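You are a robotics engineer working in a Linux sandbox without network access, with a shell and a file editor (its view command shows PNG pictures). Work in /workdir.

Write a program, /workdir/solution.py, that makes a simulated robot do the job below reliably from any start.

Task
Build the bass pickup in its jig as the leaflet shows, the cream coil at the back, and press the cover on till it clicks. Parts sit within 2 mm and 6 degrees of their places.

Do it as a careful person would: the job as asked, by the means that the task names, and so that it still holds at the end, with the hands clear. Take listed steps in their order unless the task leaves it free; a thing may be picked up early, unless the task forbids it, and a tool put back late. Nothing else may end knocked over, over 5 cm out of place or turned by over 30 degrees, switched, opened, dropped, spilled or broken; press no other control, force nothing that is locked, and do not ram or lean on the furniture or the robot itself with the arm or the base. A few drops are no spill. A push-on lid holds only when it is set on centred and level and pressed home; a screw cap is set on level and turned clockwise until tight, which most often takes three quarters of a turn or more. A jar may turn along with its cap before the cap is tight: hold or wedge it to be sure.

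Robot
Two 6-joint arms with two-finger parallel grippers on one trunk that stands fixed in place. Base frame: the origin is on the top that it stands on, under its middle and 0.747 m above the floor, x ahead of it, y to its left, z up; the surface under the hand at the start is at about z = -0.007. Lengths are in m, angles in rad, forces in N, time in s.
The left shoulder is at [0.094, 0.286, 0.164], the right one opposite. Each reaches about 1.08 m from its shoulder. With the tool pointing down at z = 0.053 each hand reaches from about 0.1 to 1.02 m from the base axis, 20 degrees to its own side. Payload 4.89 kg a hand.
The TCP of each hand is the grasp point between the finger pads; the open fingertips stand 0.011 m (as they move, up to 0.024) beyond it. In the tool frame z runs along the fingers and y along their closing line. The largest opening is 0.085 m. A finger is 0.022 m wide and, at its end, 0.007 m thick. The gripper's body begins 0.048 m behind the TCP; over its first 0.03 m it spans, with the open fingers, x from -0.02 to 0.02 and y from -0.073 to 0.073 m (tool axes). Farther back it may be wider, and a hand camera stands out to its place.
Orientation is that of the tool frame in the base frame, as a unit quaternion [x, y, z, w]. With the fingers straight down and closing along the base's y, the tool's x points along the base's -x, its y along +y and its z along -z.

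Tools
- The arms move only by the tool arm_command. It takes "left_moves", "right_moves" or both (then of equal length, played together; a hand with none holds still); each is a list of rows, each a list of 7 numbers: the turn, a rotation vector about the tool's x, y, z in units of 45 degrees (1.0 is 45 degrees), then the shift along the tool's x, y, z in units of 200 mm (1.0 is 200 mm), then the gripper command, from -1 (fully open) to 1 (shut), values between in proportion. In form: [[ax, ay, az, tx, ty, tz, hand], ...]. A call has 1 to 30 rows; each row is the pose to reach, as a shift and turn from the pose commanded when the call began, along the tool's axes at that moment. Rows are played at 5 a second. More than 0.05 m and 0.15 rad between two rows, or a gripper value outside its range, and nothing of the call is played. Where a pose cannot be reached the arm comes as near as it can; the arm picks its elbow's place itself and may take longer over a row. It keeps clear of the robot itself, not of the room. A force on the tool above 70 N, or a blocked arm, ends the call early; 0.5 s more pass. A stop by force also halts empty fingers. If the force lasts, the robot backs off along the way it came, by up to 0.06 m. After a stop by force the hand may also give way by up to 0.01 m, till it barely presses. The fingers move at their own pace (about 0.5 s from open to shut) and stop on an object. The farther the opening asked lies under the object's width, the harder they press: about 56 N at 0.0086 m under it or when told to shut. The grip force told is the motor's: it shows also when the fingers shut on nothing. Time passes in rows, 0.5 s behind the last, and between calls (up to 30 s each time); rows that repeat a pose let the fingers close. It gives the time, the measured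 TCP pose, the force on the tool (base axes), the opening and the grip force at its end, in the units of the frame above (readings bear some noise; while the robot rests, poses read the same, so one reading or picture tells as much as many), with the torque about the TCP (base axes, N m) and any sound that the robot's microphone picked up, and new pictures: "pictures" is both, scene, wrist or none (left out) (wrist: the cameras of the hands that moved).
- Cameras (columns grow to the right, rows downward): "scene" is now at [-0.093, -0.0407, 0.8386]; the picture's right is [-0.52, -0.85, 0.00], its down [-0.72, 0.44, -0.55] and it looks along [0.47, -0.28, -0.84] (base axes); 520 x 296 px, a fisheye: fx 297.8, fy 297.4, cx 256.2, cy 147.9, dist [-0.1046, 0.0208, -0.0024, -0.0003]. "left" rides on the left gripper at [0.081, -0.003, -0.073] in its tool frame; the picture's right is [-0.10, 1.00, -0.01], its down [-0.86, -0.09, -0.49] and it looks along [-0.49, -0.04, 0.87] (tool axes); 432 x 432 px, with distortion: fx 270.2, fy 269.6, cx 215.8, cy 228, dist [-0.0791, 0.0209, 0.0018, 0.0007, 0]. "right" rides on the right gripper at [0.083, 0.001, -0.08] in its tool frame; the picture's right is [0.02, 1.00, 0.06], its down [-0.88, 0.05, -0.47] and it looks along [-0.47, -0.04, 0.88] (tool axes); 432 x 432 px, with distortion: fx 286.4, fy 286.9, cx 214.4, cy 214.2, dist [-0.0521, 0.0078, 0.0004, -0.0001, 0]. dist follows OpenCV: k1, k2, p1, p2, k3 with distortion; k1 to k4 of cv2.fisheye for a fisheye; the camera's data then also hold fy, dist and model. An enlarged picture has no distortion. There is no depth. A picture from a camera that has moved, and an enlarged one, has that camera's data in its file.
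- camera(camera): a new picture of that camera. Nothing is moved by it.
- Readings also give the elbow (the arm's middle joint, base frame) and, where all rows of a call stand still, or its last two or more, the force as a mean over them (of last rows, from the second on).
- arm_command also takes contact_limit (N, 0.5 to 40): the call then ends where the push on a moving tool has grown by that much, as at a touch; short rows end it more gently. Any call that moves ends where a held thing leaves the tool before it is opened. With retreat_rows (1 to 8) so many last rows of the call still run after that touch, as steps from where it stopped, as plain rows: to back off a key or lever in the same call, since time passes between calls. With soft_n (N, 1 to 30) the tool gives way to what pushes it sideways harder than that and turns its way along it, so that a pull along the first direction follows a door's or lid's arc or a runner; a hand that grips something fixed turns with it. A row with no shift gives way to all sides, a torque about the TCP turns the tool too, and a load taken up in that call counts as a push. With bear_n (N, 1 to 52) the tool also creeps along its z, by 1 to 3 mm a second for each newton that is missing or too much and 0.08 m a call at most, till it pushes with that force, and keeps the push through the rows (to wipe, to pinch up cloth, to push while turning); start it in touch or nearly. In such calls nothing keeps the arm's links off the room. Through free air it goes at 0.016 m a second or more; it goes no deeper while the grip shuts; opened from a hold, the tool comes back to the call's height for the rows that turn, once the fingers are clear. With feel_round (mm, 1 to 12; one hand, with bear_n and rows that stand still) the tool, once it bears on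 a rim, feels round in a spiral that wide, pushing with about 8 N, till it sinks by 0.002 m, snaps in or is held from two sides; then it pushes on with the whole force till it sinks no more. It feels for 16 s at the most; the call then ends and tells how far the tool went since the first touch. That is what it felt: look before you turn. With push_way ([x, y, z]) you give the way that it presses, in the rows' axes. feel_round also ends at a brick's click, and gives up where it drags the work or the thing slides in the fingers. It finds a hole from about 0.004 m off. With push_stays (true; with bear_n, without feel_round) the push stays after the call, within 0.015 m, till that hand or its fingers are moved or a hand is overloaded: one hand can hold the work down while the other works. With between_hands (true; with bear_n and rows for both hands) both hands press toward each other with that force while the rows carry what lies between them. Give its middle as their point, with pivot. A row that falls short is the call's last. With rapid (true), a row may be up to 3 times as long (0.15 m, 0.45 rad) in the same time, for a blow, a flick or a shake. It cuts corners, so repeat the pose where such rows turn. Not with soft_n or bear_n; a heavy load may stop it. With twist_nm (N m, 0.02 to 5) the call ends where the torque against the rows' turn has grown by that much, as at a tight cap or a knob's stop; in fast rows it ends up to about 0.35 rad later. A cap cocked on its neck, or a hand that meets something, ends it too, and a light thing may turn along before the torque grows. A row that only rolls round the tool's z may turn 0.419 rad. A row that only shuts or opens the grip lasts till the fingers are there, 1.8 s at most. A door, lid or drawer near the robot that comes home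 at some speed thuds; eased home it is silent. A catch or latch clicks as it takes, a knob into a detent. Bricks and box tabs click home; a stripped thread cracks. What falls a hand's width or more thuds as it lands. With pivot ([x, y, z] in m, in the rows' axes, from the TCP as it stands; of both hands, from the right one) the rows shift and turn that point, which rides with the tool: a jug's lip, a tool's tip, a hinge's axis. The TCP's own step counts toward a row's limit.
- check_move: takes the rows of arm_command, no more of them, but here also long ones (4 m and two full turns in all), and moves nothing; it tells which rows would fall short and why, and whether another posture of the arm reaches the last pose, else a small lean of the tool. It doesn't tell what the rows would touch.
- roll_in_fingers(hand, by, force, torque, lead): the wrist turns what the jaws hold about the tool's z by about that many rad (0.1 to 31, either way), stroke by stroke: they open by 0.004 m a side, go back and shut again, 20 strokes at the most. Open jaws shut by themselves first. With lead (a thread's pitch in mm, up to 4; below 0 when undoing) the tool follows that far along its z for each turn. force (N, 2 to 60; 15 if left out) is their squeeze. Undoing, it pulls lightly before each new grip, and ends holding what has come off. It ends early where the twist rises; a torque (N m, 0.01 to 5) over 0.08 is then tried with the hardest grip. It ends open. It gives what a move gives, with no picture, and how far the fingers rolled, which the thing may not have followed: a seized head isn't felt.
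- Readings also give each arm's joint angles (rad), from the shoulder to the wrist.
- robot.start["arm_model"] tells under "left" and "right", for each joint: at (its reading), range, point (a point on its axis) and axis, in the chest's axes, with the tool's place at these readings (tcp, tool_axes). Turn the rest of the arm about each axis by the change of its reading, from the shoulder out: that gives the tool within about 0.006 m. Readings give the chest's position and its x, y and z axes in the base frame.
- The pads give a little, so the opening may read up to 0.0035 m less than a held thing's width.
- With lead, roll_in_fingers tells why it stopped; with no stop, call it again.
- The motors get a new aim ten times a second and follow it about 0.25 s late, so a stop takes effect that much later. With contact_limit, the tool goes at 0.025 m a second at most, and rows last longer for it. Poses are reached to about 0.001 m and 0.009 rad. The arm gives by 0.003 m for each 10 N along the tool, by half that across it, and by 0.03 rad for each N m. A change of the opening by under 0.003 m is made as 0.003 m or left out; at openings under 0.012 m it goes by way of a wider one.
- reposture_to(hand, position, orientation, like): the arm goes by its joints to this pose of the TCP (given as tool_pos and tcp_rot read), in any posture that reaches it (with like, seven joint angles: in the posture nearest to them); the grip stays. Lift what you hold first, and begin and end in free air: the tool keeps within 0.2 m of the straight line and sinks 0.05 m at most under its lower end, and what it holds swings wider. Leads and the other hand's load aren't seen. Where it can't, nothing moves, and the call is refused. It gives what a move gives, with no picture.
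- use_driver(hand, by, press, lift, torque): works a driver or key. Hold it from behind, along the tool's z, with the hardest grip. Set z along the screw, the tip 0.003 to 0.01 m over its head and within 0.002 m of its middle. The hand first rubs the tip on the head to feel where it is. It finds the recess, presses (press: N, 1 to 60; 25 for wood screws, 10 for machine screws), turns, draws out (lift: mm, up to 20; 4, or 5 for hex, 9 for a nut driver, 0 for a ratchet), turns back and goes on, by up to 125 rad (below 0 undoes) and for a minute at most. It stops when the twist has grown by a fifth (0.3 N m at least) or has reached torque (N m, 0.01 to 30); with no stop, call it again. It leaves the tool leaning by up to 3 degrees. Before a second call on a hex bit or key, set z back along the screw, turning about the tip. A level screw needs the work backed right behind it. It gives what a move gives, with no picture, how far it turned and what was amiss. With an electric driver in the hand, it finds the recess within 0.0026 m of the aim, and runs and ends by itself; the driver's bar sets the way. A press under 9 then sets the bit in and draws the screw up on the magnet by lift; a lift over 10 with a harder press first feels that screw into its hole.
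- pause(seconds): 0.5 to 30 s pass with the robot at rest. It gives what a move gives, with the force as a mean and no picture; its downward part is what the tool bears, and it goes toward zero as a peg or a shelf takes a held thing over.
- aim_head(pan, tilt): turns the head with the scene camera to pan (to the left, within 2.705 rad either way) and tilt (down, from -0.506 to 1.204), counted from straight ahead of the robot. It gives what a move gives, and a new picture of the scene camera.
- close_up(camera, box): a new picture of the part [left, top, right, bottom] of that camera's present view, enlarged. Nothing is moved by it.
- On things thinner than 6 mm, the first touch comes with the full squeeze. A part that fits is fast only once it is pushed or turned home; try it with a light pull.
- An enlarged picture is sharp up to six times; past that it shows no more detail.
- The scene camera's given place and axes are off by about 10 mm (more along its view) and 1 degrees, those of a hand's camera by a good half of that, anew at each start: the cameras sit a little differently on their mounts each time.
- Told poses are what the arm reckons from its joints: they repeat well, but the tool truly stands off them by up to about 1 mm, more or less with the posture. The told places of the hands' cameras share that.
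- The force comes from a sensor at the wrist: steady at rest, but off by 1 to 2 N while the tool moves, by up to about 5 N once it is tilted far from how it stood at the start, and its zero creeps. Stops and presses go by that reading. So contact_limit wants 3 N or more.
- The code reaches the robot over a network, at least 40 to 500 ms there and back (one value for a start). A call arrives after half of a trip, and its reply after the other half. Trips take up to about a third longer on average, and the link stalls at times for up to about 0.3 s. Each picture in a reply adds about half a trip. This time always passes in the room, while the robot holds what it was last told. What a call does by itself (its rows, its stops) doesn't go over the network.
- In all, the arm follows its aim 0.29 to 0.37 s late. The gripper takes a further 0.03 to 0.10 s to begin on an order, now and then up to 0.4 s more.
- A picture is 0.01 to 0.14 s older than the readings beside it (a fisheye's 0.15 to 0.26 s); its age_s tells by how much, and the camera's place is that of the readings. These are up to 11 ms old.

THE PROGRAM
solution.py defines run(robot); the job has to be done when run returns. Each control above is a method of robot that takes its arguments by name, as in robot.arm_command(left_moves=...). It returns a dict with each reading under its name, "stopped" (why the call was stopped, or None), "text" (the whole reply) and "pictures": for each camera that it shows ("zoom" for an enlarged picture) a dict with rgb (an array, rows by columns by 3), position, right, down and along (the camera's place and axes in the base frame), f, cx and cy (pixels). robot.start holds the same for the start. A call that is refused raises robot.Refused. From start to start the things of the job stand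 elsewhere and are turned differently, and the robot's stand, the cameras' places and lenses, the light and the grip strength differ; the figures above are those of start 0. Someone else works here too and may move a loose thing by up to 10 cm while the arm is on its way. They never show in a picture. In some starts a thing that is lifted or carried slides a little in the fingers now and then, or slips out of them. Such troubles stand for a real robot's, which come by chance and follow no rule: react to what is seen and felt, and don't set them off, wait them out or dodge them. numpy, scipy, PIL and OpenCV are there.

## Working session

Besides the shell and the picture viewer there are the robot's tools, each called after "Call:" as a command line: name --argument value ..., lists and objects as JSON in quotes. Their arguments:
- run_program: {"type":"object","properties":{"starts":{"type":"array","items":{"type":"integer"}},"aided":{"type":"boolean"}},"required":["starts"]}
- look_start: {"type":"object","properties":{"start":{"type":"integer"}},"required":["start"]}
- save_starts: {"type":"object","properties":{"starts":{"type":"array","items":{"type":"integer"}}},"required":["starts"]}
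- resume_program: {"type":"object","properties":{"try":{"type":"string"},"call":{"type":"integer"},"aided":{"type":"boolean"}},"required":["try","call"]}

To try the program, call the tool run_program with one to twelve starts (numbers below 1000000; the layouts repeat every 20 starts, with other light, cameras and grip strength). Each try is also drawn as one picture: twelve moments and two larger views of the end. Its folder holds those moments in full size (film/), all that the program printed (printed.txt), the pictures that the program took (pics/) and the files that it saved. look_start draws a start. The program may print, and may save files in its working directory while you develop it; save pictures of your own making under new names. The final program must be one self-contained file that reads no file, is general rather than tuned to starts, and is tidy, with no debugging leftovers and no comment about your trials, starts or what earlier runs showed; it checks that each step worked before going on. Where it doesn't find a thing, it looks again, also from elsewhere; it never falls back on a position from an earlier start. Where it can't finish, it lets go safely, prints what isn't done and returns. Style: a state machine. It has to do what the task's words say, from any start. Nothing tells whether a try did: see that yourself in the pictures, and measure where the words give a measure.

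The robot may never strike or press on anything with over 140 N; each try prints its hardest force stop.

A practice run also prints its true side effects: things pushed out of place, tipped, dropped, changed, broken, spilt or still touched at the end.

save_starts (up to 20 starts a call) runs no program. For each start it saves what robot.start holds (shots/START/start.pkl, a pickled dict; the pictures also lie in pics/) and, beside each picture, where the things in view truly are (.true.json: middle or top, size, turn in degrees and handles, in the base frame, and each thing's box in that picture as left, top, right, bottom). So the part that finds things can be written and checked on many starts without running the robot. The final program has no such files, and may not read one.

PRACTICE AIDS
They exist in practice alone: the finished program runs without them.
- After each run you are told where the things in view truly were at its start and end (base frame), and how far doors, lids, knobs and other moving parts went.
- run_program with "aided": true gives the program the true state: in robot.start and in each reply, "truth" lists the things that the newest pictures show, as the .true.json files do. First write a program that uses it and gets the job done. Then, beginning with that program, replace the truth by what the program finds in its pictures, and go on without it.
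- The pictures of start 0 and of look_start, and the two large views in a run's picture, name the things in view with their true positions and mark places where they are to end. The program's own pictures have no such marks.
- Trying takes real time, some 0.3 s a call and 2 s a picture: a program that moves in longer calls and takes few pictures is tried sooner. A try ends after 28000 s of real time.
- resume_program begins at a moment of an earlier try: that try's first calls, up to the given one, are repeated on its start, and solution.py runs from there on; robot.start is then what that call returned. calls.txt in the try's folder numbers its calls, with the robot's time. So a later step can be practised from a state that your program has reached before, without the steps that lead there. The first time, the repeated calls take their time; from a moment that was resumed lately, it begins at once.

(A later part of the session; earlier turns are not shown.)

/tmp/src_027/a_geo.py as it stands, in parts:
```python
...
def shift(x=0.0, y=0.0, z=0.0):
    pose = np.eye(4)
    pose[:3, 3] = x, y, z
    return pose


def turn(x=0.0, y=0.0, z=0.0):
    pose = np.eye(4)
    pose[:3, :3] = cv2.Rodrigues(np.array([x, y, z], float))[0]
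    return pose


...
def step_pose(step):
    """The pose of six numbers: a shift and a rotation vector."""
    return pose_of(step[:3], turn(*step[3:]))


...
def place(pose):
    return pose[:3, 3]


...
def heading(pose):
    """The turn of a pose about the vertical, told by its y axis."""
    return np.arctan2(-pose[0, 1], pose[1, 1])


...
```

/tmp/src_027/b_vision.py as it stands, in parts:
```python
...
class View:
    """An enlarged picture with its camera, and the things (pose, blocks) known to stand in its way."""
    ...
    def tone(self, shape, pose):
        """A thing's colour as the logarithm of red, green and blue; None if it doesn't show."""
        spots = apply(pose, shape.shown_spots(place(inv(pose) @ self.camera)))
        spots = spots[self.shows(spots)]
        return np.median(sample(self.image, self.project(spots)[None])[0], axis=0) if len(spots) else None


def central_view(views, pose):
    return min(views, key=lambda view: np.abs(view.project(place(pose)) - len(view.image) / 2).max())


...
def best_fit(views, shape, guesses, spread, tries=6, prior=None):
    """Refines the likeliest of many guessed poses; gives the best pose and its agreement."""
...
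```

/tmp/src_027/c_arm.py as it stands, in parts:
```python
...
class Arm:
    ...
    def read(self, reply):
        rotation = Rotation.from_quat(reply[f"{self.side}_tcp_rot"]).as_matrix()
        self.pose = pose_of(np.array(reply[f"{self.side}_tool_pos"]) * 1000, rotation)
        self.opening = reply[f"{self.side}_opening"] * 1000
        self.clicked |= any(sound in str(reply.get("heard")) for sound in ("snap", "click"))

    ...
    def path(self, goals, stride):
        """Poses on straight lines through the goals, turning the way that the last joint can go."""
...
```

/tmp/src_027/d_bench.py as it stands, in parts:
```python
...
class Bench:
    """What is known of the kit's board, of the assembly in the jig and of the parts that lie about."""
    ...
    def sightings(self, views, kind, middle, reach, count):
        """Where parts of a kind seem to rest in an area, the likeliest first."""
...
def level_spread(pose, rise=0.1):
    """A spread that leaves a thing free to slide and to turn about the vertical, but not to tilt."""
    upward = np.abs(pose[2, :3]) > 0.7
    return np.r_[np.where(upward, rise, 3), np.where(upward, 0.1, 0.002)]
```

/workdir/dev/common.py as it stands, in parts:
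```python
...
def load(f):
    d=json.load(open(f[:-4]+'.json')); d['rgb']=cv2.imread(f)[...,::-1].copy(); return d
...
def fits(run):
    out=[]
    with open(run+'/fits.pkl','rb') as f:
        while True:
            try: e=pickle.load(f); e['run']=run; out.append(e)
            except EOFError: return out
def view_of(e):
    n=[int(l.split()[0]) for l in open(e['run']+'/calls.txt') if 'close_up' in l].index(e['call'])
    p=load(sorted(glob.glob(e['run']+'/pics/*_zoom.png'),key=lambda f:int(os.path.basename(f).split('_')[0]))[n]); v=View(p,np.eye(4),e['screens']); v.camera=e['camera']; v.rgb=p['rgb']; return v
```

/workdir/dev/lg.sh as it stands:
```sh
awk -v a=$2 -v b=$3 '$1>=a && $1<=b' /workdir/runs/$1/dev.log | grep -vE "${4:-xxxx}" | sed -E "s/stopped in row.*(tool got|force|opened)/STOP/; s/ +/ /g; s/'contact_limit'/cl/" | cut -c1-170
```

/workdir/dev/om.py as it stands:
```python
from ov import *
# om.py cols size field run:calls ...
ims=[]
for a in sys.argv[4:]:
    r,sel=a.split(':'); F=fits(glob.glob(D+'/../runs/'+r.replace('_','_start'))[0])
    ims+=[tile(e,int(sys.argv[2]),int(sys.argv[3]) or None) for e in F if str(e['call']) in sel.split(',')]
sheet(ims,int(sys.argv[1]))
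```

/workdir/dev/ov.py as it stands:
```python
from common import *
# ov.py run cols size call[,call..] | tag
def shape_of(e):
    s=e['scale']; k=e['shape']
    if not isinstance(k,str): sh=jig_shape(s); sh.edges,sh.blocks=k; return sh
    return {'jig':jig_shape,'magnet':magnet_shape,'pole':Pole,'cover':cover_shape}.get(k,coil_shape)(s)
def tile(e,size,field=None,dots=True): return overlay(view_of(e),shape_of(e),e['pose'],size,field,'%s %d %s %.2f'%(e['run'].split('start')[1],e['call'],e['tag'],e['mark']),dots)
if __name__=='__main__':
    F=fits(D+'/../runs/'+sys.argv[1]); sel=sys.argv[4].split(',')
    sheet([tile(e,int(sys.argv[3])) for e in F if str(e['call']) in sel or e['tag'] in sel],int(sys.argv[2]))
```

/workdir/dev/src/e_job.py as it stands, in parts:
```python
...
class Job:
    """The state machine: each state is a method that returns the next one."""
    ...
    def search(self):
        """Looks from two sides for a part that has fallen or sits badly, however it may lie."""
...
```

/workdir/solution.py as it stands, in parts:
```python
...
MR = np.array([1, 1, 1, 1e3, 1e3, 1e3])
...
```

View /workdir/pics/m.png

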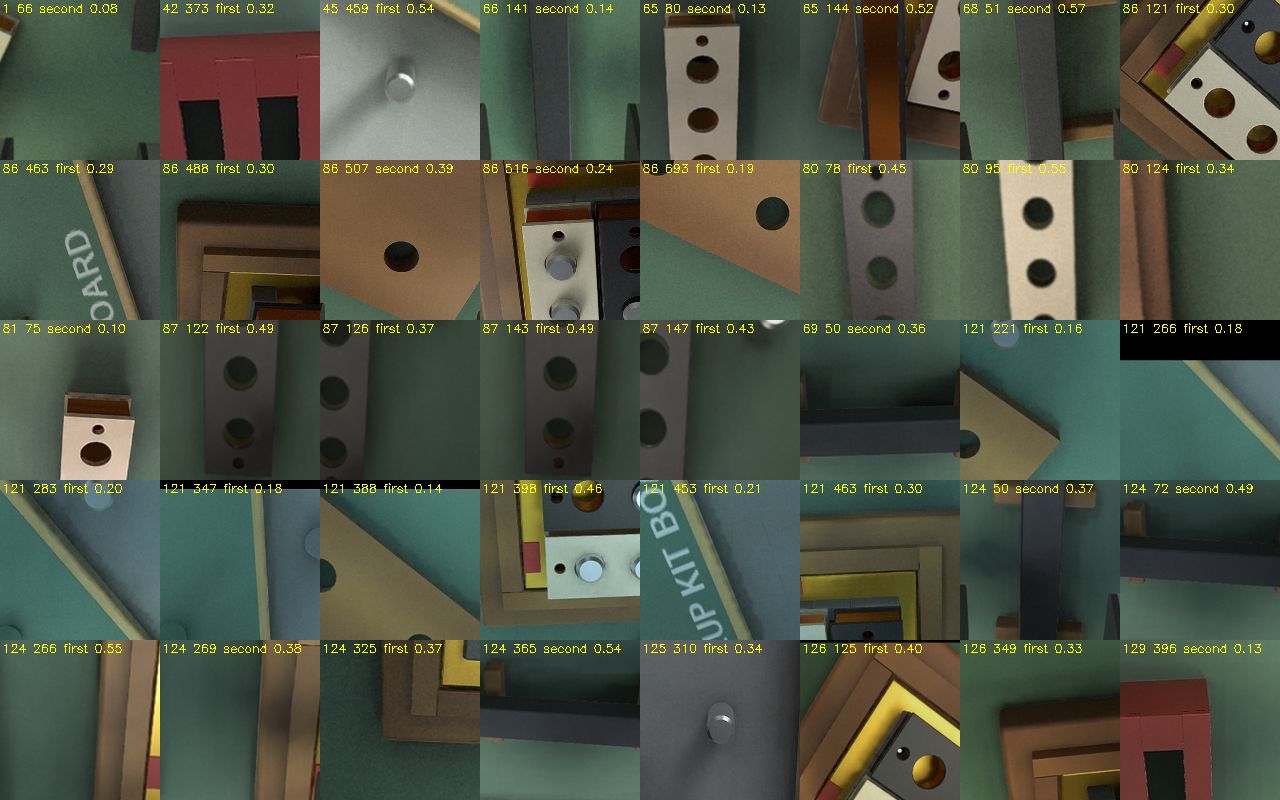

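```bash
cd /workdir/dev && sed -n 1,147p src/b_vision.py; sh lg.sh 027_start124 44 400 "cmd|seen pole|seen co|seen cr|seen bl|swept" | cut -c1-110 | awk '{printf "%s | ",$0}' | sed 's/STATE //g; s/ magnet / /g' | cut -c1-3500
```

```text
# ---------------------------------------------------------------- pictures and edge fitting

def camera_pose(picture):
    axes = np.array([picture["right"], picture["down"], picture["along"]]).T
    return pose_of(np.array(picture["position"]) * 1000, Rotation.from_matrix(axes).as_matrix())


def zoom_box(picture, point, field):
    """The square of a camera's plain picture that shows so many mm round a point of the camera's frame."""
    lens = np.array([[picture["f"], 0, picture["cx"]], [0, picture.get("fy", picture["f"]), picture["cy"]], [0, 0, 1]])
    project = cv2.fisheye.projectPoints if picture.get("model") == "fisheye" else cv2.projectPoints
    distortion = np.array(picture.get("dist", np.zeros(4)), float)
    middle = project(point.reshape(1, 1, 3), np.zeros(3), np.zeros(3), lens, distortion)[0].ravel()
    size = np.array(picture["rgb"].shape[1::-1])
    half = int(min(picture["f"] * field / 2 / norm(point), size.min() / 2))
    middle = np.clip(middle, half, size - half).astype(int)
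    return [int(value) for value in (*(middle - half), *(middle + half))]


def sample(image, pixels):
    pixels = pixels.astype(np.float32)
    return cv2.remap(image, pixels[..., 0], pixels[..., 1], cv2.INTER_LINEAR, borderMode=cv2.BORDER_REPLICATE)


def edge_field(image, valid=None):
    """Per pixel the cosine and sine of twice the gradient's angle, faded out where there is only grain."""
    gx, gy = cv2.Sobel(image, -1, 1, 0), cv2.Sobel(image, -1, 0, 1)
    xx, yy, xy = (np.einsum("ijk,ijk->ij", a, b) for a, b in ((gx, gx), (gy, gy), (gx, gy)))
    energy = xx + yy
    grain = 4 * np.median(energy if valid is None else energy[valid]) + 1e-4
    return np.dstack([xx - yy, 2 * xy]) / (energy + grain)[..., None]


def doubled(normals):
    return np.stack([normals[..., 0] ** 2 - normals[..., 1] ** 2, 2 * normals[..., 0] * normals[..., 1]], axis=-1)


class View:
    """An enlarged picture with its camera, and the things (pose, blocks) known to stand in its way."""

    def __init__(self, picture, correction, screens=()):
        self.told = camera_pose(picture)
        self.camera = self.told @ correction
        self.focal, self.middle = picture["f"], np.array([picture["cx"], picture["cy"]])
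        self.image = cv2.GaussianBlur(np.log(picture["rgb"].astype(np.float32) + 25), (0, 0), 0.8)
        self.field = edge_field(self.image)
        tones = self.image[::4, ::4].reshape(-1, 3)
        greenest = tones[np.argsort(tones[:, 0] - tones[:, 1])[:len(tones) // 8]]
        self.brightness = np.median(greenest.mean(axis=1))    # that of the board, if it shows
        self.screens = list(screens)
        self.call = getattr(View, 'last_call', 0)  # DEV

    def project(self, points):
        local = apply(inv(self.camera), points)
        return local[..., :2] / np.maximum(local[..., 2:], 1) * self.focal + self.middle

    def frames(self, pixels):
        return ((pixels > 3) & (pixels < np.array(self.image.shape[1::-1]) - 4)).all(axis=-1)

    def shows(self, points):
        shown = self.frames(self.project(points))
        for pose, blocks in self.screens:
            shown &= ~hidden(apply(inv(pose), points), place(inv(pose) @ self.camera), blocks)
        return shown

    def pixels_per_mm(self, pose):
        return self.focal / max((inv(self.camera) @ pose)[2, 3], 1)

    def outline(self, shape, pose):
        edges = shape.outline(place(inv(pose) @ self.camera))
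        return edges[self.shows(apply(pose, edges[:, :3]))]

    def trace(self, edges, poses):
        """The pixels and normals of edge samples, for one pose or a stack of them."""
        axes, origins = np.swapaxes(poses[..., :3, :3], -1, -2), poses[..., None, :3, 3]
        pixels = self.project(edges[:, :3] @ axes + origins)
        along = self.project((edges[:, :3] + 0.1 * edges[:, 3:]) @ axes + origins) - pixels
        return pixels, along[..., ::-1] * [-1, 1] / (norm(along, axis=-1, keepdims=True) + 1e-9)

    def nearest_edges(self, pixels, normals, reach):
        """How far along each normal the likeliest edge lies, and how clear it is (0 to 1)."""
        steps = np.arange(-np.ceil(reach) - 1, np.ceil(reach) + 1.1, 0.5)
        lines = pixels[:, None] + steps[:, None] * normals[:, None]
        sideways = (normals[:, ::-1] * [1, -1])[:, None]
        profile = sum(sample(self.image, lines + k * sideways) for k in (-1.5, 0, 1.5))
        slope = norm(profile[:, 2:] - profile[:, :-2], axis=2)
        before, here, after = slope[:, :-2], slope[:, 1:-1], slope[:, 2:]
        merit = ((here > before) & (here >= after)) * here * np.exp(-(steps[2:-2] / reach) ** 2)
        best = np.arange(len(pixels)), merit.argmax(axis=1)
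        bend = np.minimum(before[best] - 2 * here[best] + after[best], -1e-9)
        offsets = steps[2:-2][best[1]] + np.clip(0.25 * (before[best] - after[best]) / bend, -0.5, 0.5)
        found = sample(self.field, (pixels + offsets[:, None] * normals)[None])[0]
        return offsets, np.maximum((found * doubled(normals)).sum(axis=1), 0) * (merit[best] > 0)

    def tone(self, shape, pose):
        """A thing's colour as the logarithm of red, green and blue; None if it doesn't show."""
        spots = apply(pose, shape.shown_spots(place(inv(pose) @ self.camera)))
        spots = spots[self.shows(spots)]
        return np.median(sample(self.image, self.project(spots)[None])[0], axis=0) if len(spots) else None


def central_view(views, pose):
    return min(views, key=lambda view: np.abs(view.project(place(pose)) - len(view.image) / 2).max())


def shine(view, pole, pose):
    """By how much a standing pole's upper face outshines its rim all round, as it does for the head camera."""
    rings = np.array([apply(pose, circle(0, pole.half[2], radius, 16)[:, :3]) for radius in (0.5, 2.2, 4.2, 5.5)])
    tones = sample(view.image, view.project(rings)).mean(axis=2)
    return np.sort(tones[:2].min(axis=0) - tones[2:].min(axis=0))[2]


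def streak(view, poses):
    """For a stack of poses of a lying pole, by how much the light along it outshines its flanks and its ends."""
    eye = place(inv(poses[0]) @ view.camera)
    section = ((0, -6), (1, -4.3), (4, -2), (4.5, 0), (4, 2), (1, 4.3), (0, 6))
    points = [(x, y, z) for z in (-14.5, -12.5, -9, -4.5, 0, 4.5, 9, 12.5, 14.5) for x, y in section]
    points = apply(turn(z=np.arctan2(eye[1], eye[0])), points)
    points = points @ np.swapaxes(poses[:, :3, :3], 1, 2) + poses[:, None, :3, 3]
    tones = sample(view.image, view.project(points)).min(axis=2).reshape(len(poses), -1, len(section))
    light = tones[..., 2:-2].max(axis=2)
    flanks = [light[:, 2:-2] - tones[:, 2:-2, rim].min(axis=2) for rim in ([0, 1], [-1, -2])]
    ends = [light[:, inner] - tones[:, rim].max(axis=2).min(axis=1) for inner, rim in ((2, [0, 1]), (-3, [-1, -2]))]
    return np.min([np.sort(np.hstack(flanks))[:, 2], *ends], axis=0)


def outlines(views, shape, pose):
    """The views that show a fair share of a thing, each with the edges that it shows."""
    pairs = [(view, view.outline(shape, pose)) for view in views]
    least = 36 if is_lying_pole(shape, pose) else max(20, 0.08 * len(shape.edges))
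    return [(view, edges) for view, edges in pairs if len(edges) >= least]


def agreement(views, shape, pose):
    """The share of a thing's edges that the pictures bear out (0 to 1). A lying pole's streak counts too."""
    marks = []
    for view, edges in outlines(views, shape, pose):
        slack = max(0.8, 0.25 * view.pixels_per_mm(pose))
        offsets, clearness = view.nearest_edges(*view.trace(edges, pose), 2 * slack)
        matches = clearness * np.exp(-0.5 * (offsets / slack) ** 2)
        if is_lying_pole(shape, pose):
            matches = 0.5 * matches + np.clip(1.5 * streak(view, pose[None]), 0, 0.45)
        marks.extend(matches)
    return float(np.mean(marks)) if marks else 0.0

44 plan right cost 0.09 gap 5 yaw 96.01 lean -0.0 refused 0 | 47 first [ 0.48 -1.41 -9.69] True 0.75 | 47 grasp | 48 plan right cost 4.66 gap 5 yaw 95.7 lean -0.0 refused 0 | 50 tri -9.35 0.53 0.49 | 50 second [136.31 218.05 4.07] moved [ 0.04 -0.52 0.34] foot -2.7 uv [-178.63 -65.92] 0.37 | 50 pass_over | 51 choose | 51 survey | 62 seen [135.77 220.03 13.41] 96.18 True 0.45 | 62 choose | 62 locate | 66 plan right cost 1.09 gap 5 yaw 96.18 lean -0.0 refused 0 | 69 first [ 0.49 -1.66 -10.74] True 0.7 | 69 grasp | 70 plan right cost 6.0 gap 5 yaw 5.78 lean -0.0 refused 0 | 72 tri -0.41 0.54 0.49 | 72 second [136.27 216.32 13.42] moved [ 0.01 -2.05 10.75] foot 6.65 uv [-176.92 -66.13] 0.49 | 72 pass_over | 73 choose | 73 survey | 84 seen [ 6.8 32.86 -5.04] -179.97 True 0.42 | 84 choose | 84 locate | 122 CAL left [220.24 45.28 17.58] -1.47 scale 100.83 [-0.36 0.95 -2.45 -1.83 -4.62 -5.65] miss 0.24 | 166 pass_over | 166 choose | 166 survey | 176 seen [ 4.48 -35.02 -5.04] 0.01 True 0.47 | 176 choose | 176 locate | 228 pass_over | 228 choose | 228 search | 234 FALLEN [62.06 -5.76 12.16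] [ 0.99 -0. 0.16] 0.38 | 234 verify | 237 jig [-0.07 0. 0. -0. -0.02 0.49] 0.76 | 238 VERIFY [ 0.96 -0.25 4.54 0.38 100.86 4.24] 0.38 False | 238 press | 241 felt -3.47 | 241 PRESSED -3.47 False | 243 survey | 253 seen [505.42 -3.96 -5.05] 2.39 True 0.4 | 253 choose | 253 locate | 253 pass_over | 253 choose | 253 search | 262 FALLEN [-30.16 41.13 8.79] [ 0.01 -1. 0.07] 0.34 | 262 choose | 262 locate | 263 plan right cost 0.16 gap 5 yaw 5.69 lean 0.0 refused 0 | 266 first [11.07 0.64 1.12] True 0.55 | 266 grasp | 267 plan right cost 0.15 gap 5 yaw 5.51 lean -0.0 refused 0 | 269 tri 15.39 0.46 0.46 | 269 second [229.65 -26.45 6.76] moved [ 5.83 0.69 -18.58] foot 0.0 uv [71.82 2.25] 0.38 | 269 pass_over | 269 choose | 269 search | 275 FALLEN [18.94 37.4 9.1 ] [-0. -0.97 -0.23] 0.4 | 275 survey | 285 seen [165.04 384.07 -5.04] 89.91 True 0.38 | 285 choose | 285 locate | 315 pass_over | 315 choose | 315 search | 321 FALLEN [ 22.49 -41.08 27.66] [ 0. 1. -0.01] 0.23 | 321 choose | 321 locate | 322 plan left cost 33.59 gap 5 yaw -84.47 lean 0.0 refused 0 | 325 first [ 0.58 -0.37 13.92] True 0.37 | 325 pass_over | 325 choose | 325 sweep | 340 choose | 340 locate | 340 pass_over | 340 choose | 340 sweep | 352 choose | 352 locate | 353 plan left cost 29.83 gap 5 yaw 5.63 lean 0.3 refused 0 | 356 first [ 0.08 -3.87 4.01] True 0.78 | 356 grasp | 363 plan right cost 9.64 gap 5 yaw 5.64 lean 0.0 refused 0 | 365 tri 0.44 0.6 0.49 | 365 second [136.28 216.39 13.42] moved [ 0.39 0.59 13.03] foot 6.65 uv [-176.99 -66.11] 0.54 | 369 set_down | 371 stage [313.83 114.98 3.1 ] 155.67 0 | 374 release | 377 locate | 378 plan right cost 1.51 gap 5 yaw -24.5 lean -0.0 refused 0 | 381 first [ 0.26 0.42 -0.31] True 0.85 | 381 grasp | 382 plan right cost 1.82 gap 5 yaw -24.47 lean -0.0 refused 0 | 384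 tri -0.38 0.79 0.76 | 384 second [314.01 115.64 6.8 ] moved [-0.3 0.03 0.31] foot -0.01 uv [-60.15 99.42] 0.76 | 388 carry | 390 hold still [ 0.23 -0.02 0.01 0. 2.14 -1.08] 0.78 free [ 0.55 -0.07 0.6 -0.15 0.22 -1.37] 0.85 | 391 jig [-0.09 -0.17 0. -0. -0.01 0.39] 0.73 | 393 insert | 395 inserted [0.32 0.48 7.04] REFUSED | 396 insert | 398 inserted [-0.38 -0.38 7.54] REFUSED | 399 insert | 
```

```bash
cd /workdir/dev && python om.py 3 420 110 027_124:47,50,69,72 026_69:47,50; grep CAL ../runs/027_start124/dev.log ../runs/026_start69/dev.log;  sh lg.sh 026_start69 44 80 "cmd|seen"; cat common.py | head -60
```

```text
../runs/027_start124/dev.log:43   CAL right [220.24  45.39  17.12] -1.47 scale 100.83 [ 3.49  0.76 11.31 -1.54 -6.37 -1.26] miss 0.27
../runs/027_start124/dev.log:122   CAL left [220.24  45.28  17.58] -1.47 scale 100.83 [-0.36  0.95 -2.45 -1.83 -4.62 -5.65] miss 0.24
../runs/026_start69/dev.log:43   CAL right [298.55  46.9   20.93] -1.68 scale 101.6 [-3.97 -1.65  2.06  9.93  2.36  6.52] miss 0.25
../runs/026_start69/dev.log:261   CAL left [299.06  46.67  20.61] -1.68 scale 101.6 [ 2.49  0.82  8.14  0.04 -1.73 -5.76] miss 0.55
44 plan right cost 0.07 gap 5 yaw 83.66 lean 0.0 refused 0
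47 first [ -1.19 -0.55 -12.42] True 0.77
47 STATE grasp magnet
48 plan right cost 7.58 gap 5 yaw -6.15 lean 0.0 refused 0
50 tri -14.08 0.59 0.53
50 second [250.75 235.69 3.13] moved [-0. 0.6 -1.65] foot -7.37 uv [-179.6 -66.94] 0.36
50 STATE pass_over magnet
51 STATE choose magnet
51 STATE survey magnet
62 STATE choose magnet
62 STATE locate magnet
65 plan right cost 0.07 gap 5 yaw 83.71 lean 0.0 refused 0
68 first [-0.14 -0.6 0.55] True 0.74
68 STATE grasp magnet
69 plan right cost 0.07 gap 5 yaw 83.75 lean -0.0 refused 0
71 tri 0.53 0.77 0.75
71 second [251.52 235.51 17.2 ] moved [ 0.01 0.32 -0.54] foot 6.69 uv [-179.51 -66.17] 0.81
75 STATE carry magnet
77 hold still [ 0.25 0.3 0.01 -0.08 -1.03 1.52] 0.67 free [-0.26 0.25 0.92 -0.29 5.86 1.65] 0.75
77 INJECTED 0.51 -1.42
78 jig [-0.25 -0.2 0. -0. -0.02 0.24] 0.76
80 STATE insert magnet
import json,glob,time,pickle,sys,os
D=os.path.dirname(os.path.abspath(__file__))
for f in sorted(glob.glob(D+'/src/[a-z]_*.py')): exec(compile(open(f).read(),f,'exec'))
np.set_printoptions(precision=2,suppress=True,linewidth=190,legacy='1.25')
MR = np.array([1, 1, 1, 1e3, 1e3, 1e3])
def note(*a): print(*[round(float(x), 2) if isinstance(x, (float, np.floating)) else x for x in a])
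def keep(*a): pass
def load(f):
    d=json.load(open(f[:-4]+'.json')); d['rgb']=cv2.imread(f)[...,::-1].copy(); return d
def rgb(v): return np.clip(np.exp(v.image)-25,0,255).astype(np.uint8)
def overlay(v,shape,pose,size=380,field=None,text='',dots=True):
    c=v.project(place(pose)); k=size/(field*v.pixels_per_mm(pose)) if field else size/len(v.image)
    M=np.array([[k,0,size/2-k*c[0]],[0,k,size/2-k*c[1]]]) if field else np.array([[k,0,0],[0,k,0]])
    im=cv2.warpAffine(getattr(v,'rgb',None) if hasattr(v,'rgb') else rgb(v),M,(size,size),flags=cv2.INTER_CUBIC)
    if dots:
      for p in v.project(apply(pose,v.outline(shape,pose)[:,:3])): cv2.circle(im,tuple(np.round(M@np.r_[p,1]*8).astype(int)),6,(0,255,255),-1,cv2.LINE_AA,3)
    cv2.putText(im,text,(2,12),0,.4,(255,255,0),1); return im
def sheet(ims,cols,fn=D+'/../pics/m.png'):
    ims=list(ims)
    while len(ims)%cols: ims.append(ims[0]*0)
    cv2.imwrite(fn,np.vstack([np.hstack(ims[i:i+cols]) for i in range(0,len(ims),cols)])[...,::-1])
def fits(run):
    out=[]
    with open(run+'/fits.pkl','rb') as f:
        while True:
            try: e=pickle.load(f); e['run']=run; out.append(e)
            except EOFError: return out
def view_of(e):
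    n=[int(l.split()[0]) for l in open(e['run']+'/calls.txt') if 'close_up' in l].index(e['call'])
    p=load(sorted(glob.glob(e['run']+'/pics/*_zoom.png'),key=lambda f:int(os.path.basename(f).split('_')[0]))[n]); v=View(p,np.eye(4),e['screens']); v.camera=e['camera']; v.rgb=p['rgb']; return v
```

View /workdir/pics/m.png

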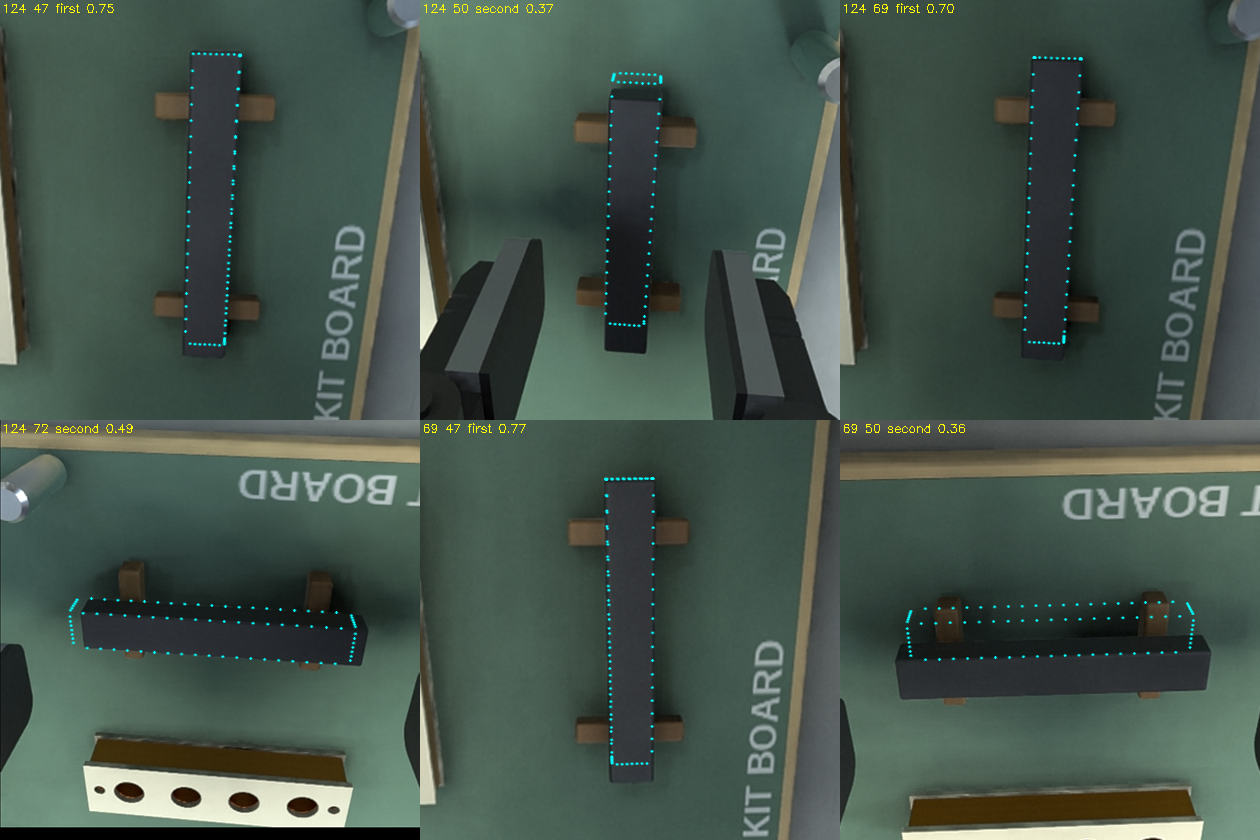

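```bash
cd /workdir/dev && cat > rp.py <<'EOF'
from ov import *
import re
def bench_of(d):
    l=[l for l in open(d+'/dev.log') if ' CAL ' in l][0]
    p=np.array(re.search(r'\[(.*?)\]',l).group(1).split(),float); sc=float(re.search(r'scale (\S+)',l).group(1))/100
    j=[e for e in fits(d) if e['tag']=='jig'][0]
    return Bench(shift(*p)@turn(z=heading(j['pose'])),sc)
def job_of(d):
    j=Job.__new__(Job); j.bench=bench_of(d); j.target=None; return j
def kind_of(j,name): return [s.kind for s in j.bench.steps if s.kind.name==name][0]
EOF
cat > w9.py <<'EOF'
from rp import *
for r,c in (('027_start124',47),('027_start124',69),('026_start69',47),('024_start87',122),('024_start80',95),('022_start42',373),('027_start121',221),('027_start121',266),('027_start121',283),('027_start121',347),('027_start121',388),('027_start125',310)):
    d=D+'/../runs/'+r; j=job_of(d); e=[e for e in fits(d) if e['call']==c][0]; v=view_of(e); k=kind_of(j,e['shape'])
    hc=k.has_colour; k.has_colour=lambda *a:True
    S=j.bench.sightings([v],k,(*place(e['pose'])[:2],j.bench.board_top+6.6*(k.name=='magnet')-11.7*(c in(266,283,347,310))),40,12)
    print(r,c,k.name,place(e['pose']),round(e['mark'],2))
    for s in S[:2]: print('   ',place(s.pose),round(s.mark,2),v.tone(k.shape,s.pose)-v.brightness,hc(v,s.pose))
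EOF
python w9.py
```

```text
027_start124 47 magnet [136.27 218.57   3.72] 0.75
    [136.4  218.51  13.43] 0.66 [-0.28 -0.24 -0.18] True
    [137.36 208.85  13.41] 0.54 [-0.27 -0.22 -0.16] True
027_start124 69 magnet [136.26 218.37   2.67] 0.7
    [136.39 218.53  13.42] 0.6 [-0.29 -0.23 -0.18] True
    [137.44 207.77  13.41] 0.52 [-0.27 -0.22 -0.16] True
026_start69 47 magnet [250.76 235.09   4.78] 0.77
    [251.79 235.58  17.17] 0.72 [-0.27 -0.22 -0.19] True
    [262.93 242.76  17.19] 0.45 [-0.19 -0.01 -0.11] True
024_start87 122 black coil [381.23 144.6   10.59] 0.49
    [391.64 129.64  12.03] 0.8 [ 0.03 -0.   -0.03] False
    [401.91 114.94  12.06] 0.5 [ 0.03  0.04 -0.01] False
024_start80 95 cream coil [228.71 222.22  11.98] 0.55
    [228.65 222.21  10.91] 0.5 [0.59 0.52 0.37] True
    [229.81 205.31  10.9 ] 0.33 [0.59 0.52 0.38] True
022_start42 373 cover [ 434.1  -114.23   23.  ] 0.32
    [ 431.54 -148.98   22.37] 0.89 [ 0.09 -0.5  -0.5 ] True
    [ 432.08 -141.57   22.37] 0.62 [ 0.09 -0.51 -0.51] True
027_start121 221 pole [ 183.16 -105.74   10.82] 0.16
    [ 170.87 -132.55   18.41] 0.97 [-0.02  0.18  0.28] False
    [ 200.51 -120.79   25.49] 0.31 [-0.8  -0.69 -0.79] False
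027_start121 266 pole [136.76 -72.71  10.82] 0.18
    [159.83 -49.38  18.4 ] 1.01 [0.04 0.25 0.34] FalseTraceback (most recent call last):
  File "/workdir/dev/w9.py", line 7, in <module>
    for s in S[:2]: print('   ',place(s.pose),round(s.mark,2),v.tone(k.shape,s.pose)-v.brightness,hc(v,s.pose))
                                                              ~~~~~~~~~~~~~~~~~~~~~~^~~~~~~~~~~~~
TypeError: unsupported operand type(s) for -: 'NoneType' and 'float'
```

```bash
cd /workdir/dev && cat > y1.py <<'EOF'
from rp import *
out=[]
for d in sorted(glob.glob(D+'/../runs/01[3-9]_*')+glob.glob(D+'/../runs/02*')):
    if not os.path.exists(d+'/fits.pkl'): continue
    try: F=fits(d)
    except Exception: continue
    for e in F:
        if e['tag'] in('first','second','verify') and e['mark']>0.6:
            try: v=view_of(e)
            except Exception: continue
            t=v.tone(shape_of(e),e['pose'])
            if t is None: continue
            tones=v.image[::4,::4].reshape(-1,3); g=np.median(tones[np.argsort(tones[:,0]-tones[:,1])[:len(tones)//8]],0)
            out.append(dict(run=os.path.basename(d),call=e['call'],tag=e['tag'],kind=e['shape'],t=t,b=v.brightness,g=g,up=e['pose'][2,2],mark=e['mark']))
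pickle.dump(out,open('tones.pkl','wb'))
EOF
time python y1.py; cat > y2.py <<'EOF'
import pickle,numpy as np
np.set_printoptions(precision=2,suppress=True,linewidth=190)
O=pickle.load(open('tones.pkl','rb')); q=[0,.02,.1,.5,.9,.98,1]
for k in ('magnet','cream coil','black coil','pole','cover'):
  for tag in ('first','second','verify'):
    R=[o for o in O if o['kind']==k and o['tag']==tag and abs(o['up'])>.9]
    T=np.array([o['t']-o['b'] for o in R])
    print(k,tag,len(R),'bright',np.quantile(T.mean(1),q),'R-G',np.quantile(T[:,0]-T[:,1],[0,.02,.98,1]),'R-B',np.quantile(T[:,0]-T[:,2],[0,.02,.5,.98,1]))
EOF
python y2.py
```

```text
magnet first 111 bright [-0.62 -0.51 -0.47 -0.34 -0.22 -0.12  0.02] R-G [-0.21 -0.17  0.07  0.17] R-B [-0.25 -0.12 -0.05  0.1   0.89]
magnet second 110 bright [-1.1  -0.91 -0.64 -0.45 -0.25 -0.2  -0.09] R-G [-0.14 -0.08  0.06  0.06] R-B [-0.23 -0.13 -0.04  0.09  0.1 ]
magnet verify 70 bright [-0.76 -0.74 -0.66 -0.54 -0.33 -0.26 -0.24] R-G [-0.16 -0.09  0.06  0.06] R-B [-0.24 -0.13 -0.04  0.08  0.1 ]
cream coil first 74 bright [-0.14  0.03  0.37  0.46  0.57  0.6   0.61] R-G [-0.14 -0.07  0.13  0.25] R-B [-0.09  0.03  0.14  0.36  0.51]
cream coil second 80 bright [0.08 0.14 0.22 0.38 0.52 0.55 0.56] R-G [-0.15 -0.09  0.12  0.12] R-B [-0.1   0.03  0.15  0.32  0.32]
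cream coil verify 62 bright [0.07 0.18 0.2  0.33 0.42 0.48 0.57] R-G [-0.15 -0.09  0.11  0.12] R-B [-0.09  0.02  0.14  0.3   0.32]
black coil first 75 bright [-0.66 -0.6  -0.53 -0.43 -0.31 -0.21 -0.1 ] R-G [-0.15 -0.08  0.08  0.08] R-B [-0.19 -0.09 -0.    0.14  0.14]
black coil second 88 bright [-0.96 -0.83 -0.78 -0.65 -0.48 -0.39 -0.36] R-G [-0.14 -0.07  0.08  0.08] R-B [-0.2  -0.1   0.    0.14  0.14]
black coil verify 63 bright [-0.9  -0.85 -0.78 -0.67 -0.52 -0.45 -0.43] R-G [-0.15 -0.1   0.07  0.08] R-B [-0.21 -0.12 -0.01  0.13  0.14]
pole first 561 bright [-0.68 -0.12  0.01  0.33  0.64  0.76  0.97] R-G [-0.2  -0.14  0.08  0.11] R-B [-0.27 -0.15 -0.01  0.14  0.23]
pole second 593 bright [-0.25  0.07  0.25  0.47  0.68  0.79  1.22] R-G [-0.22 -0.14  0.08  0.11] R-B [-0.3  -0.18 -0.02  0.16  0.22]
pole verify 468 bright [-0.26 -0.14 -0.05  0.44  0.76  0.96  1.06] R-G [-0.18 -0.17  0.08  0.1 ] R-B [-0.25 -0.23 -0.02  0.15  0.21]
cover first 100 bright [-0.42 -0.39 -0.32 -0.26 -0.13  0.    0.14] R-G [0.38 0.47 0.74 0.74] R-B [0.43 0.43 0.64 0.84 0.91]
cover second 98 bright [-0.55 -0.45 -0.4  -0.35 -0.21 -0.16 -0.09] R-G [0.35 0.45 0.75 0.77] R-B [0.38 0.42 0.62 0.8  1.  ]
cover verify 90 bright [-0.64 -0.59 -0.52 -0.35 -0.29 -0.2  -0.18] R-G [0.4  0.45 0.75 0.79] R-B [0.41 0.47 0.61 0.88 0.95]
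real	0m44.634s
user	0m39.729s
sys	0m1.474s
```

```bash
cd /workdir/dev && python - <<'EOF'
import pickle,numpy as np
np.set_printoptions(precision=2,suppress=True,linewidth=190)
O=pickle.load(open('tones.pkl','rb'))
for o in O:
    t=o['t']-o['b']
    if (o['kind']=='cream coil' and t.mean()<0.15) or (o['kind']=='cover' and t[0]-t[1]<.42) or (o['kind']=='pole' and t.mean()<-.3): print(o['run'],o['call'],o['tag'],o['kind'],t,round(o['up'],2),round(o['mark'],2))
EOF
grep -n "\.reach(\|withdraw\|\.park()\|rise_to\|\.swing(" src/*.py | cut -c1-150; grep -l "catalogue" *.py; grep "seen c\|seen b" ../runs/024_start80/dev.log
```

```text
013_start8 74 second cream coil [ 0.15  0.1  -0.01] 1.0 0.78
013_start8 92 verify cream coil [ 0.15  0.1  -0.02] 1.0 0.84
018_start22 528 second pole [-0.57 -0.63 -0.62] -0.0 0.85
018_start22 811 second pole [-0.59 -0.59 -0.67] 0.12 0.69
018_start22 1187 second pole [-0.52 -0.36 -0.43] 0.0 0.79
018_start22 1237 second pole [-0.53 -0.37 -0.45] 0.0 0.8
018_start22 1287 second pole [-0.51 -0.35 -0.43] 0.0 0.8
018_start22 1313 second pole [-0.63 -0.45 -0.52] 0.0 0.79
018_start23 420 first cream coil [ 0.14 -0.11 -0.37] 1.0 0.67
019_start24 181 first cream coil [ 0.04 -0.11 -0.37] 1.0 0.68
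019_start25 292 second pole [-0.49 -0.25 -0.41] -0.0 0.86
019_start25 777 second pole [-0.38 -0.26 -0.46] -0.0 0.86
020_start24 693 second pole [-0.5  -0.3  -0.47] -0.0 0.86
020_start28 378 second pole [-0.39 -0.22 -0.37] 0.0 0.86
021_start29 289 second cream coil [0.17 0.14 0.06] 1.0 0.72
021_start29 695 second pole [-0.42 -0.39 -0.41] 0.0 0.86
023_start86 504 first pole [-0.74 -0.6  -0.7 ] 1.0 0.61
024_start82 81 second cream coil [ 0.24  0.21 -0.  ] 1.0 0.63
027_start121 506 first cover [ 0.14 -0.24 -0.29] 1.0 0.81
027_start121 509 second cover [-0.16 -0.51 -0.54] 1.0 0.86
027_start124 712 verify cover [-0.13 -0.53 -0.54] 1.0 0.71
src/c_arm.py:158:    def rise_to(self, z, stride=40):
src/c_arm.py:163:        self.rise_to(PARK_HEIGHT)
src/c_arm.py:176:        return self.swing(*self.base[:2] + PARK_RADIUS * np.array([np.cos(bearing), np.sin(bearing)]))
src/e_job.py:167:                self.arm.park()
src/e_job.py:170:                arm.swing(*place(self.bench.pose)[:2])
src/e_job.py:338:                        and arm.can_reach(*self.route(station)) and arm.reach(*self.route(station))):
src/e_job.py:351:        return self.arm.rise_to(self.bench.board_top + CARRY_HEIGHT + below, stride=15)
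src/e_job.py:412:    def withdraw(self):
src/e_job.py:414:            self.arm.rise_to(PARK_HEIGHT - 100)
src/e_job.py:437:        if arm.reach(*self.route(at_height(goal, max(arm.pose[2, 3], goal[2, 3] + 8))), stride=25):
src/e_job.py:447:            arm.park()
src/e_job.py:461:        self.arm.swing(*place(rough)[:2])
src/e_job.py:540:        if not arm.reach(*self.route(station)):
src/e_job.py:574:        if not arm.reach(*self.route(above), near, stride=20):
src/e_job.py:798:        self.withdraw()
src/e_job.py:807:            self.withdraw()
t4.py
t5.py
t6.py
44   seen cover [343.23 -11.04  16.07] 5.4 True 0.9
44   seen cream coil [304.37 167.36  10.89] 148.44 True 0.74
44   seen black coil [202.58  21.36  21.26] 92.29 True 0.38
88   seen cover [343.23 -11.04  16.07] 5.41 True 0.9
88   seen cream coil [229.13 223.4   10.89] 92.66 True 0.68
88   seen black coil [202.62  21.4   21.26] 92.37 True 0.38
134   seen cover [343.24 -11.04  16.07] 5.42 True 0.9
134   seen black coil [299.22 170.47  10.89] 148.38 True 0.4
```

```bash
cd /workdir/dev && cat >> rp.py <<'EOF'
def head_of(d):
    l=[l for l in open(d+'/dev.log') if ' head ' in l][0]
    corr=step_pose(np.array(re.search(r'\[(.*?)\]',l).group(1).split(),float)/MR)
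    fs=sorted(glob.glob(d+'/pics/*_zoom.png'),key=lambda f:int(os.path.basename(f).split('_')[0]))[:6]
    return corr,[View(load(f),corr) for f in fs]
def all_runs(pat=('01[3-9]_*','0[2-9]*')):
    return [d for p in pat for d in sorted(glob.glob(D+'/../runs/'+p)) if os.path.exists(d+'/fits.pkl') and ' head ' in open(d+'/dev.log').read() and ' jig [' in open(d+'/dev.log').read()]
EOF
cat > y3.py <<'EOF'
from rp import *
out={}; done=set()
for d in all_runs():
    if d.split('start')[1] in done: continue
    done.add(d.split('start')[1])
    corr,V=head_of(d); n=Counter()
    for e in fits(d):
        if e['tag']=='second' and e['mark']>0.6 and e['pose'][2,2]>.9:
            n[e['shape']]+=1
            if n[e['shape']]>(8 if e['shape']=='pole' else 1): continue
            v=central_view(V,e['pose']); sh=shape_of(e)
            p,m=best_fit([v],sh,[shift(x,y)@e['pose'] for x,y in product(range(-4,5),repeat=2)],level_spread(e['pose']),2)
            t=v.tone(sh,p)
            if m>0.45 and t is not None: out.setdefault(e['shape'],[]).append((t-v.brightness,os.path.basename(d)))
q=[0,.02,.1,.5,.9,.98,1]
for k,R in out.items():
    T=np.array([r[0] for r in R]); o=np.argsort(T.mean(1))
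    print(k,len(R),'bright',np.quantile(T.mean(1),q),'R-G',np.quantile(T[:,0]-T[:,1],[0,.02,.98,1]),'R-B',np.quantile(T[:,0]-T[:,2],[0,.02,.5,.98,1]),R[o[0]][1],R[o[-1]][1])
EOF
python y3.py
```

```text
magnet 54 bright [-0.49 -0.44 -0.4  -0.35 -0.29 -0.25 -0.2 ] R-G [-0.09 -0.08  0.06  0.07] R-B [-0.16 -0.15 -0.06  0.08  0.09] 022_start66 023_start62
cream coil 53 bright [0.42 0.46 0.49 0.54 0.62 0.65 0.68] R-G [-0.04 -0.03  0.1   0.13] R-B [-0.    0.    0.12  0.22  0.29] 024_start82 027_start123
black coil 54 bright [-0.62 -0.56 -0.53 -0.45 -0.32 -0.18 -0.05] R-G [-0.07 -0.06  0.07  0.1 ] R-B [-0.11 -0.09 -0.01  0.13  0.15] 024_start82 024_start80
pole 336 bright [0.09 0.15 0.25 0.44 0.68 0.8  0.9 ] R-G [-0.11 -0.1   0.06  0.08] R-B [-0.18 -0.14 -0.03  0.08  0.13] 023_start62 024_start87
cover 47 bright [-0.35 -0.32 -0.27 -0.21 -0.15 -0.14 -0.09] R-G [0.49 0.52 0.8  0.86] R-B [0.55 0.55 0.72 0.91 0.96] 027_start122 013_start6
```

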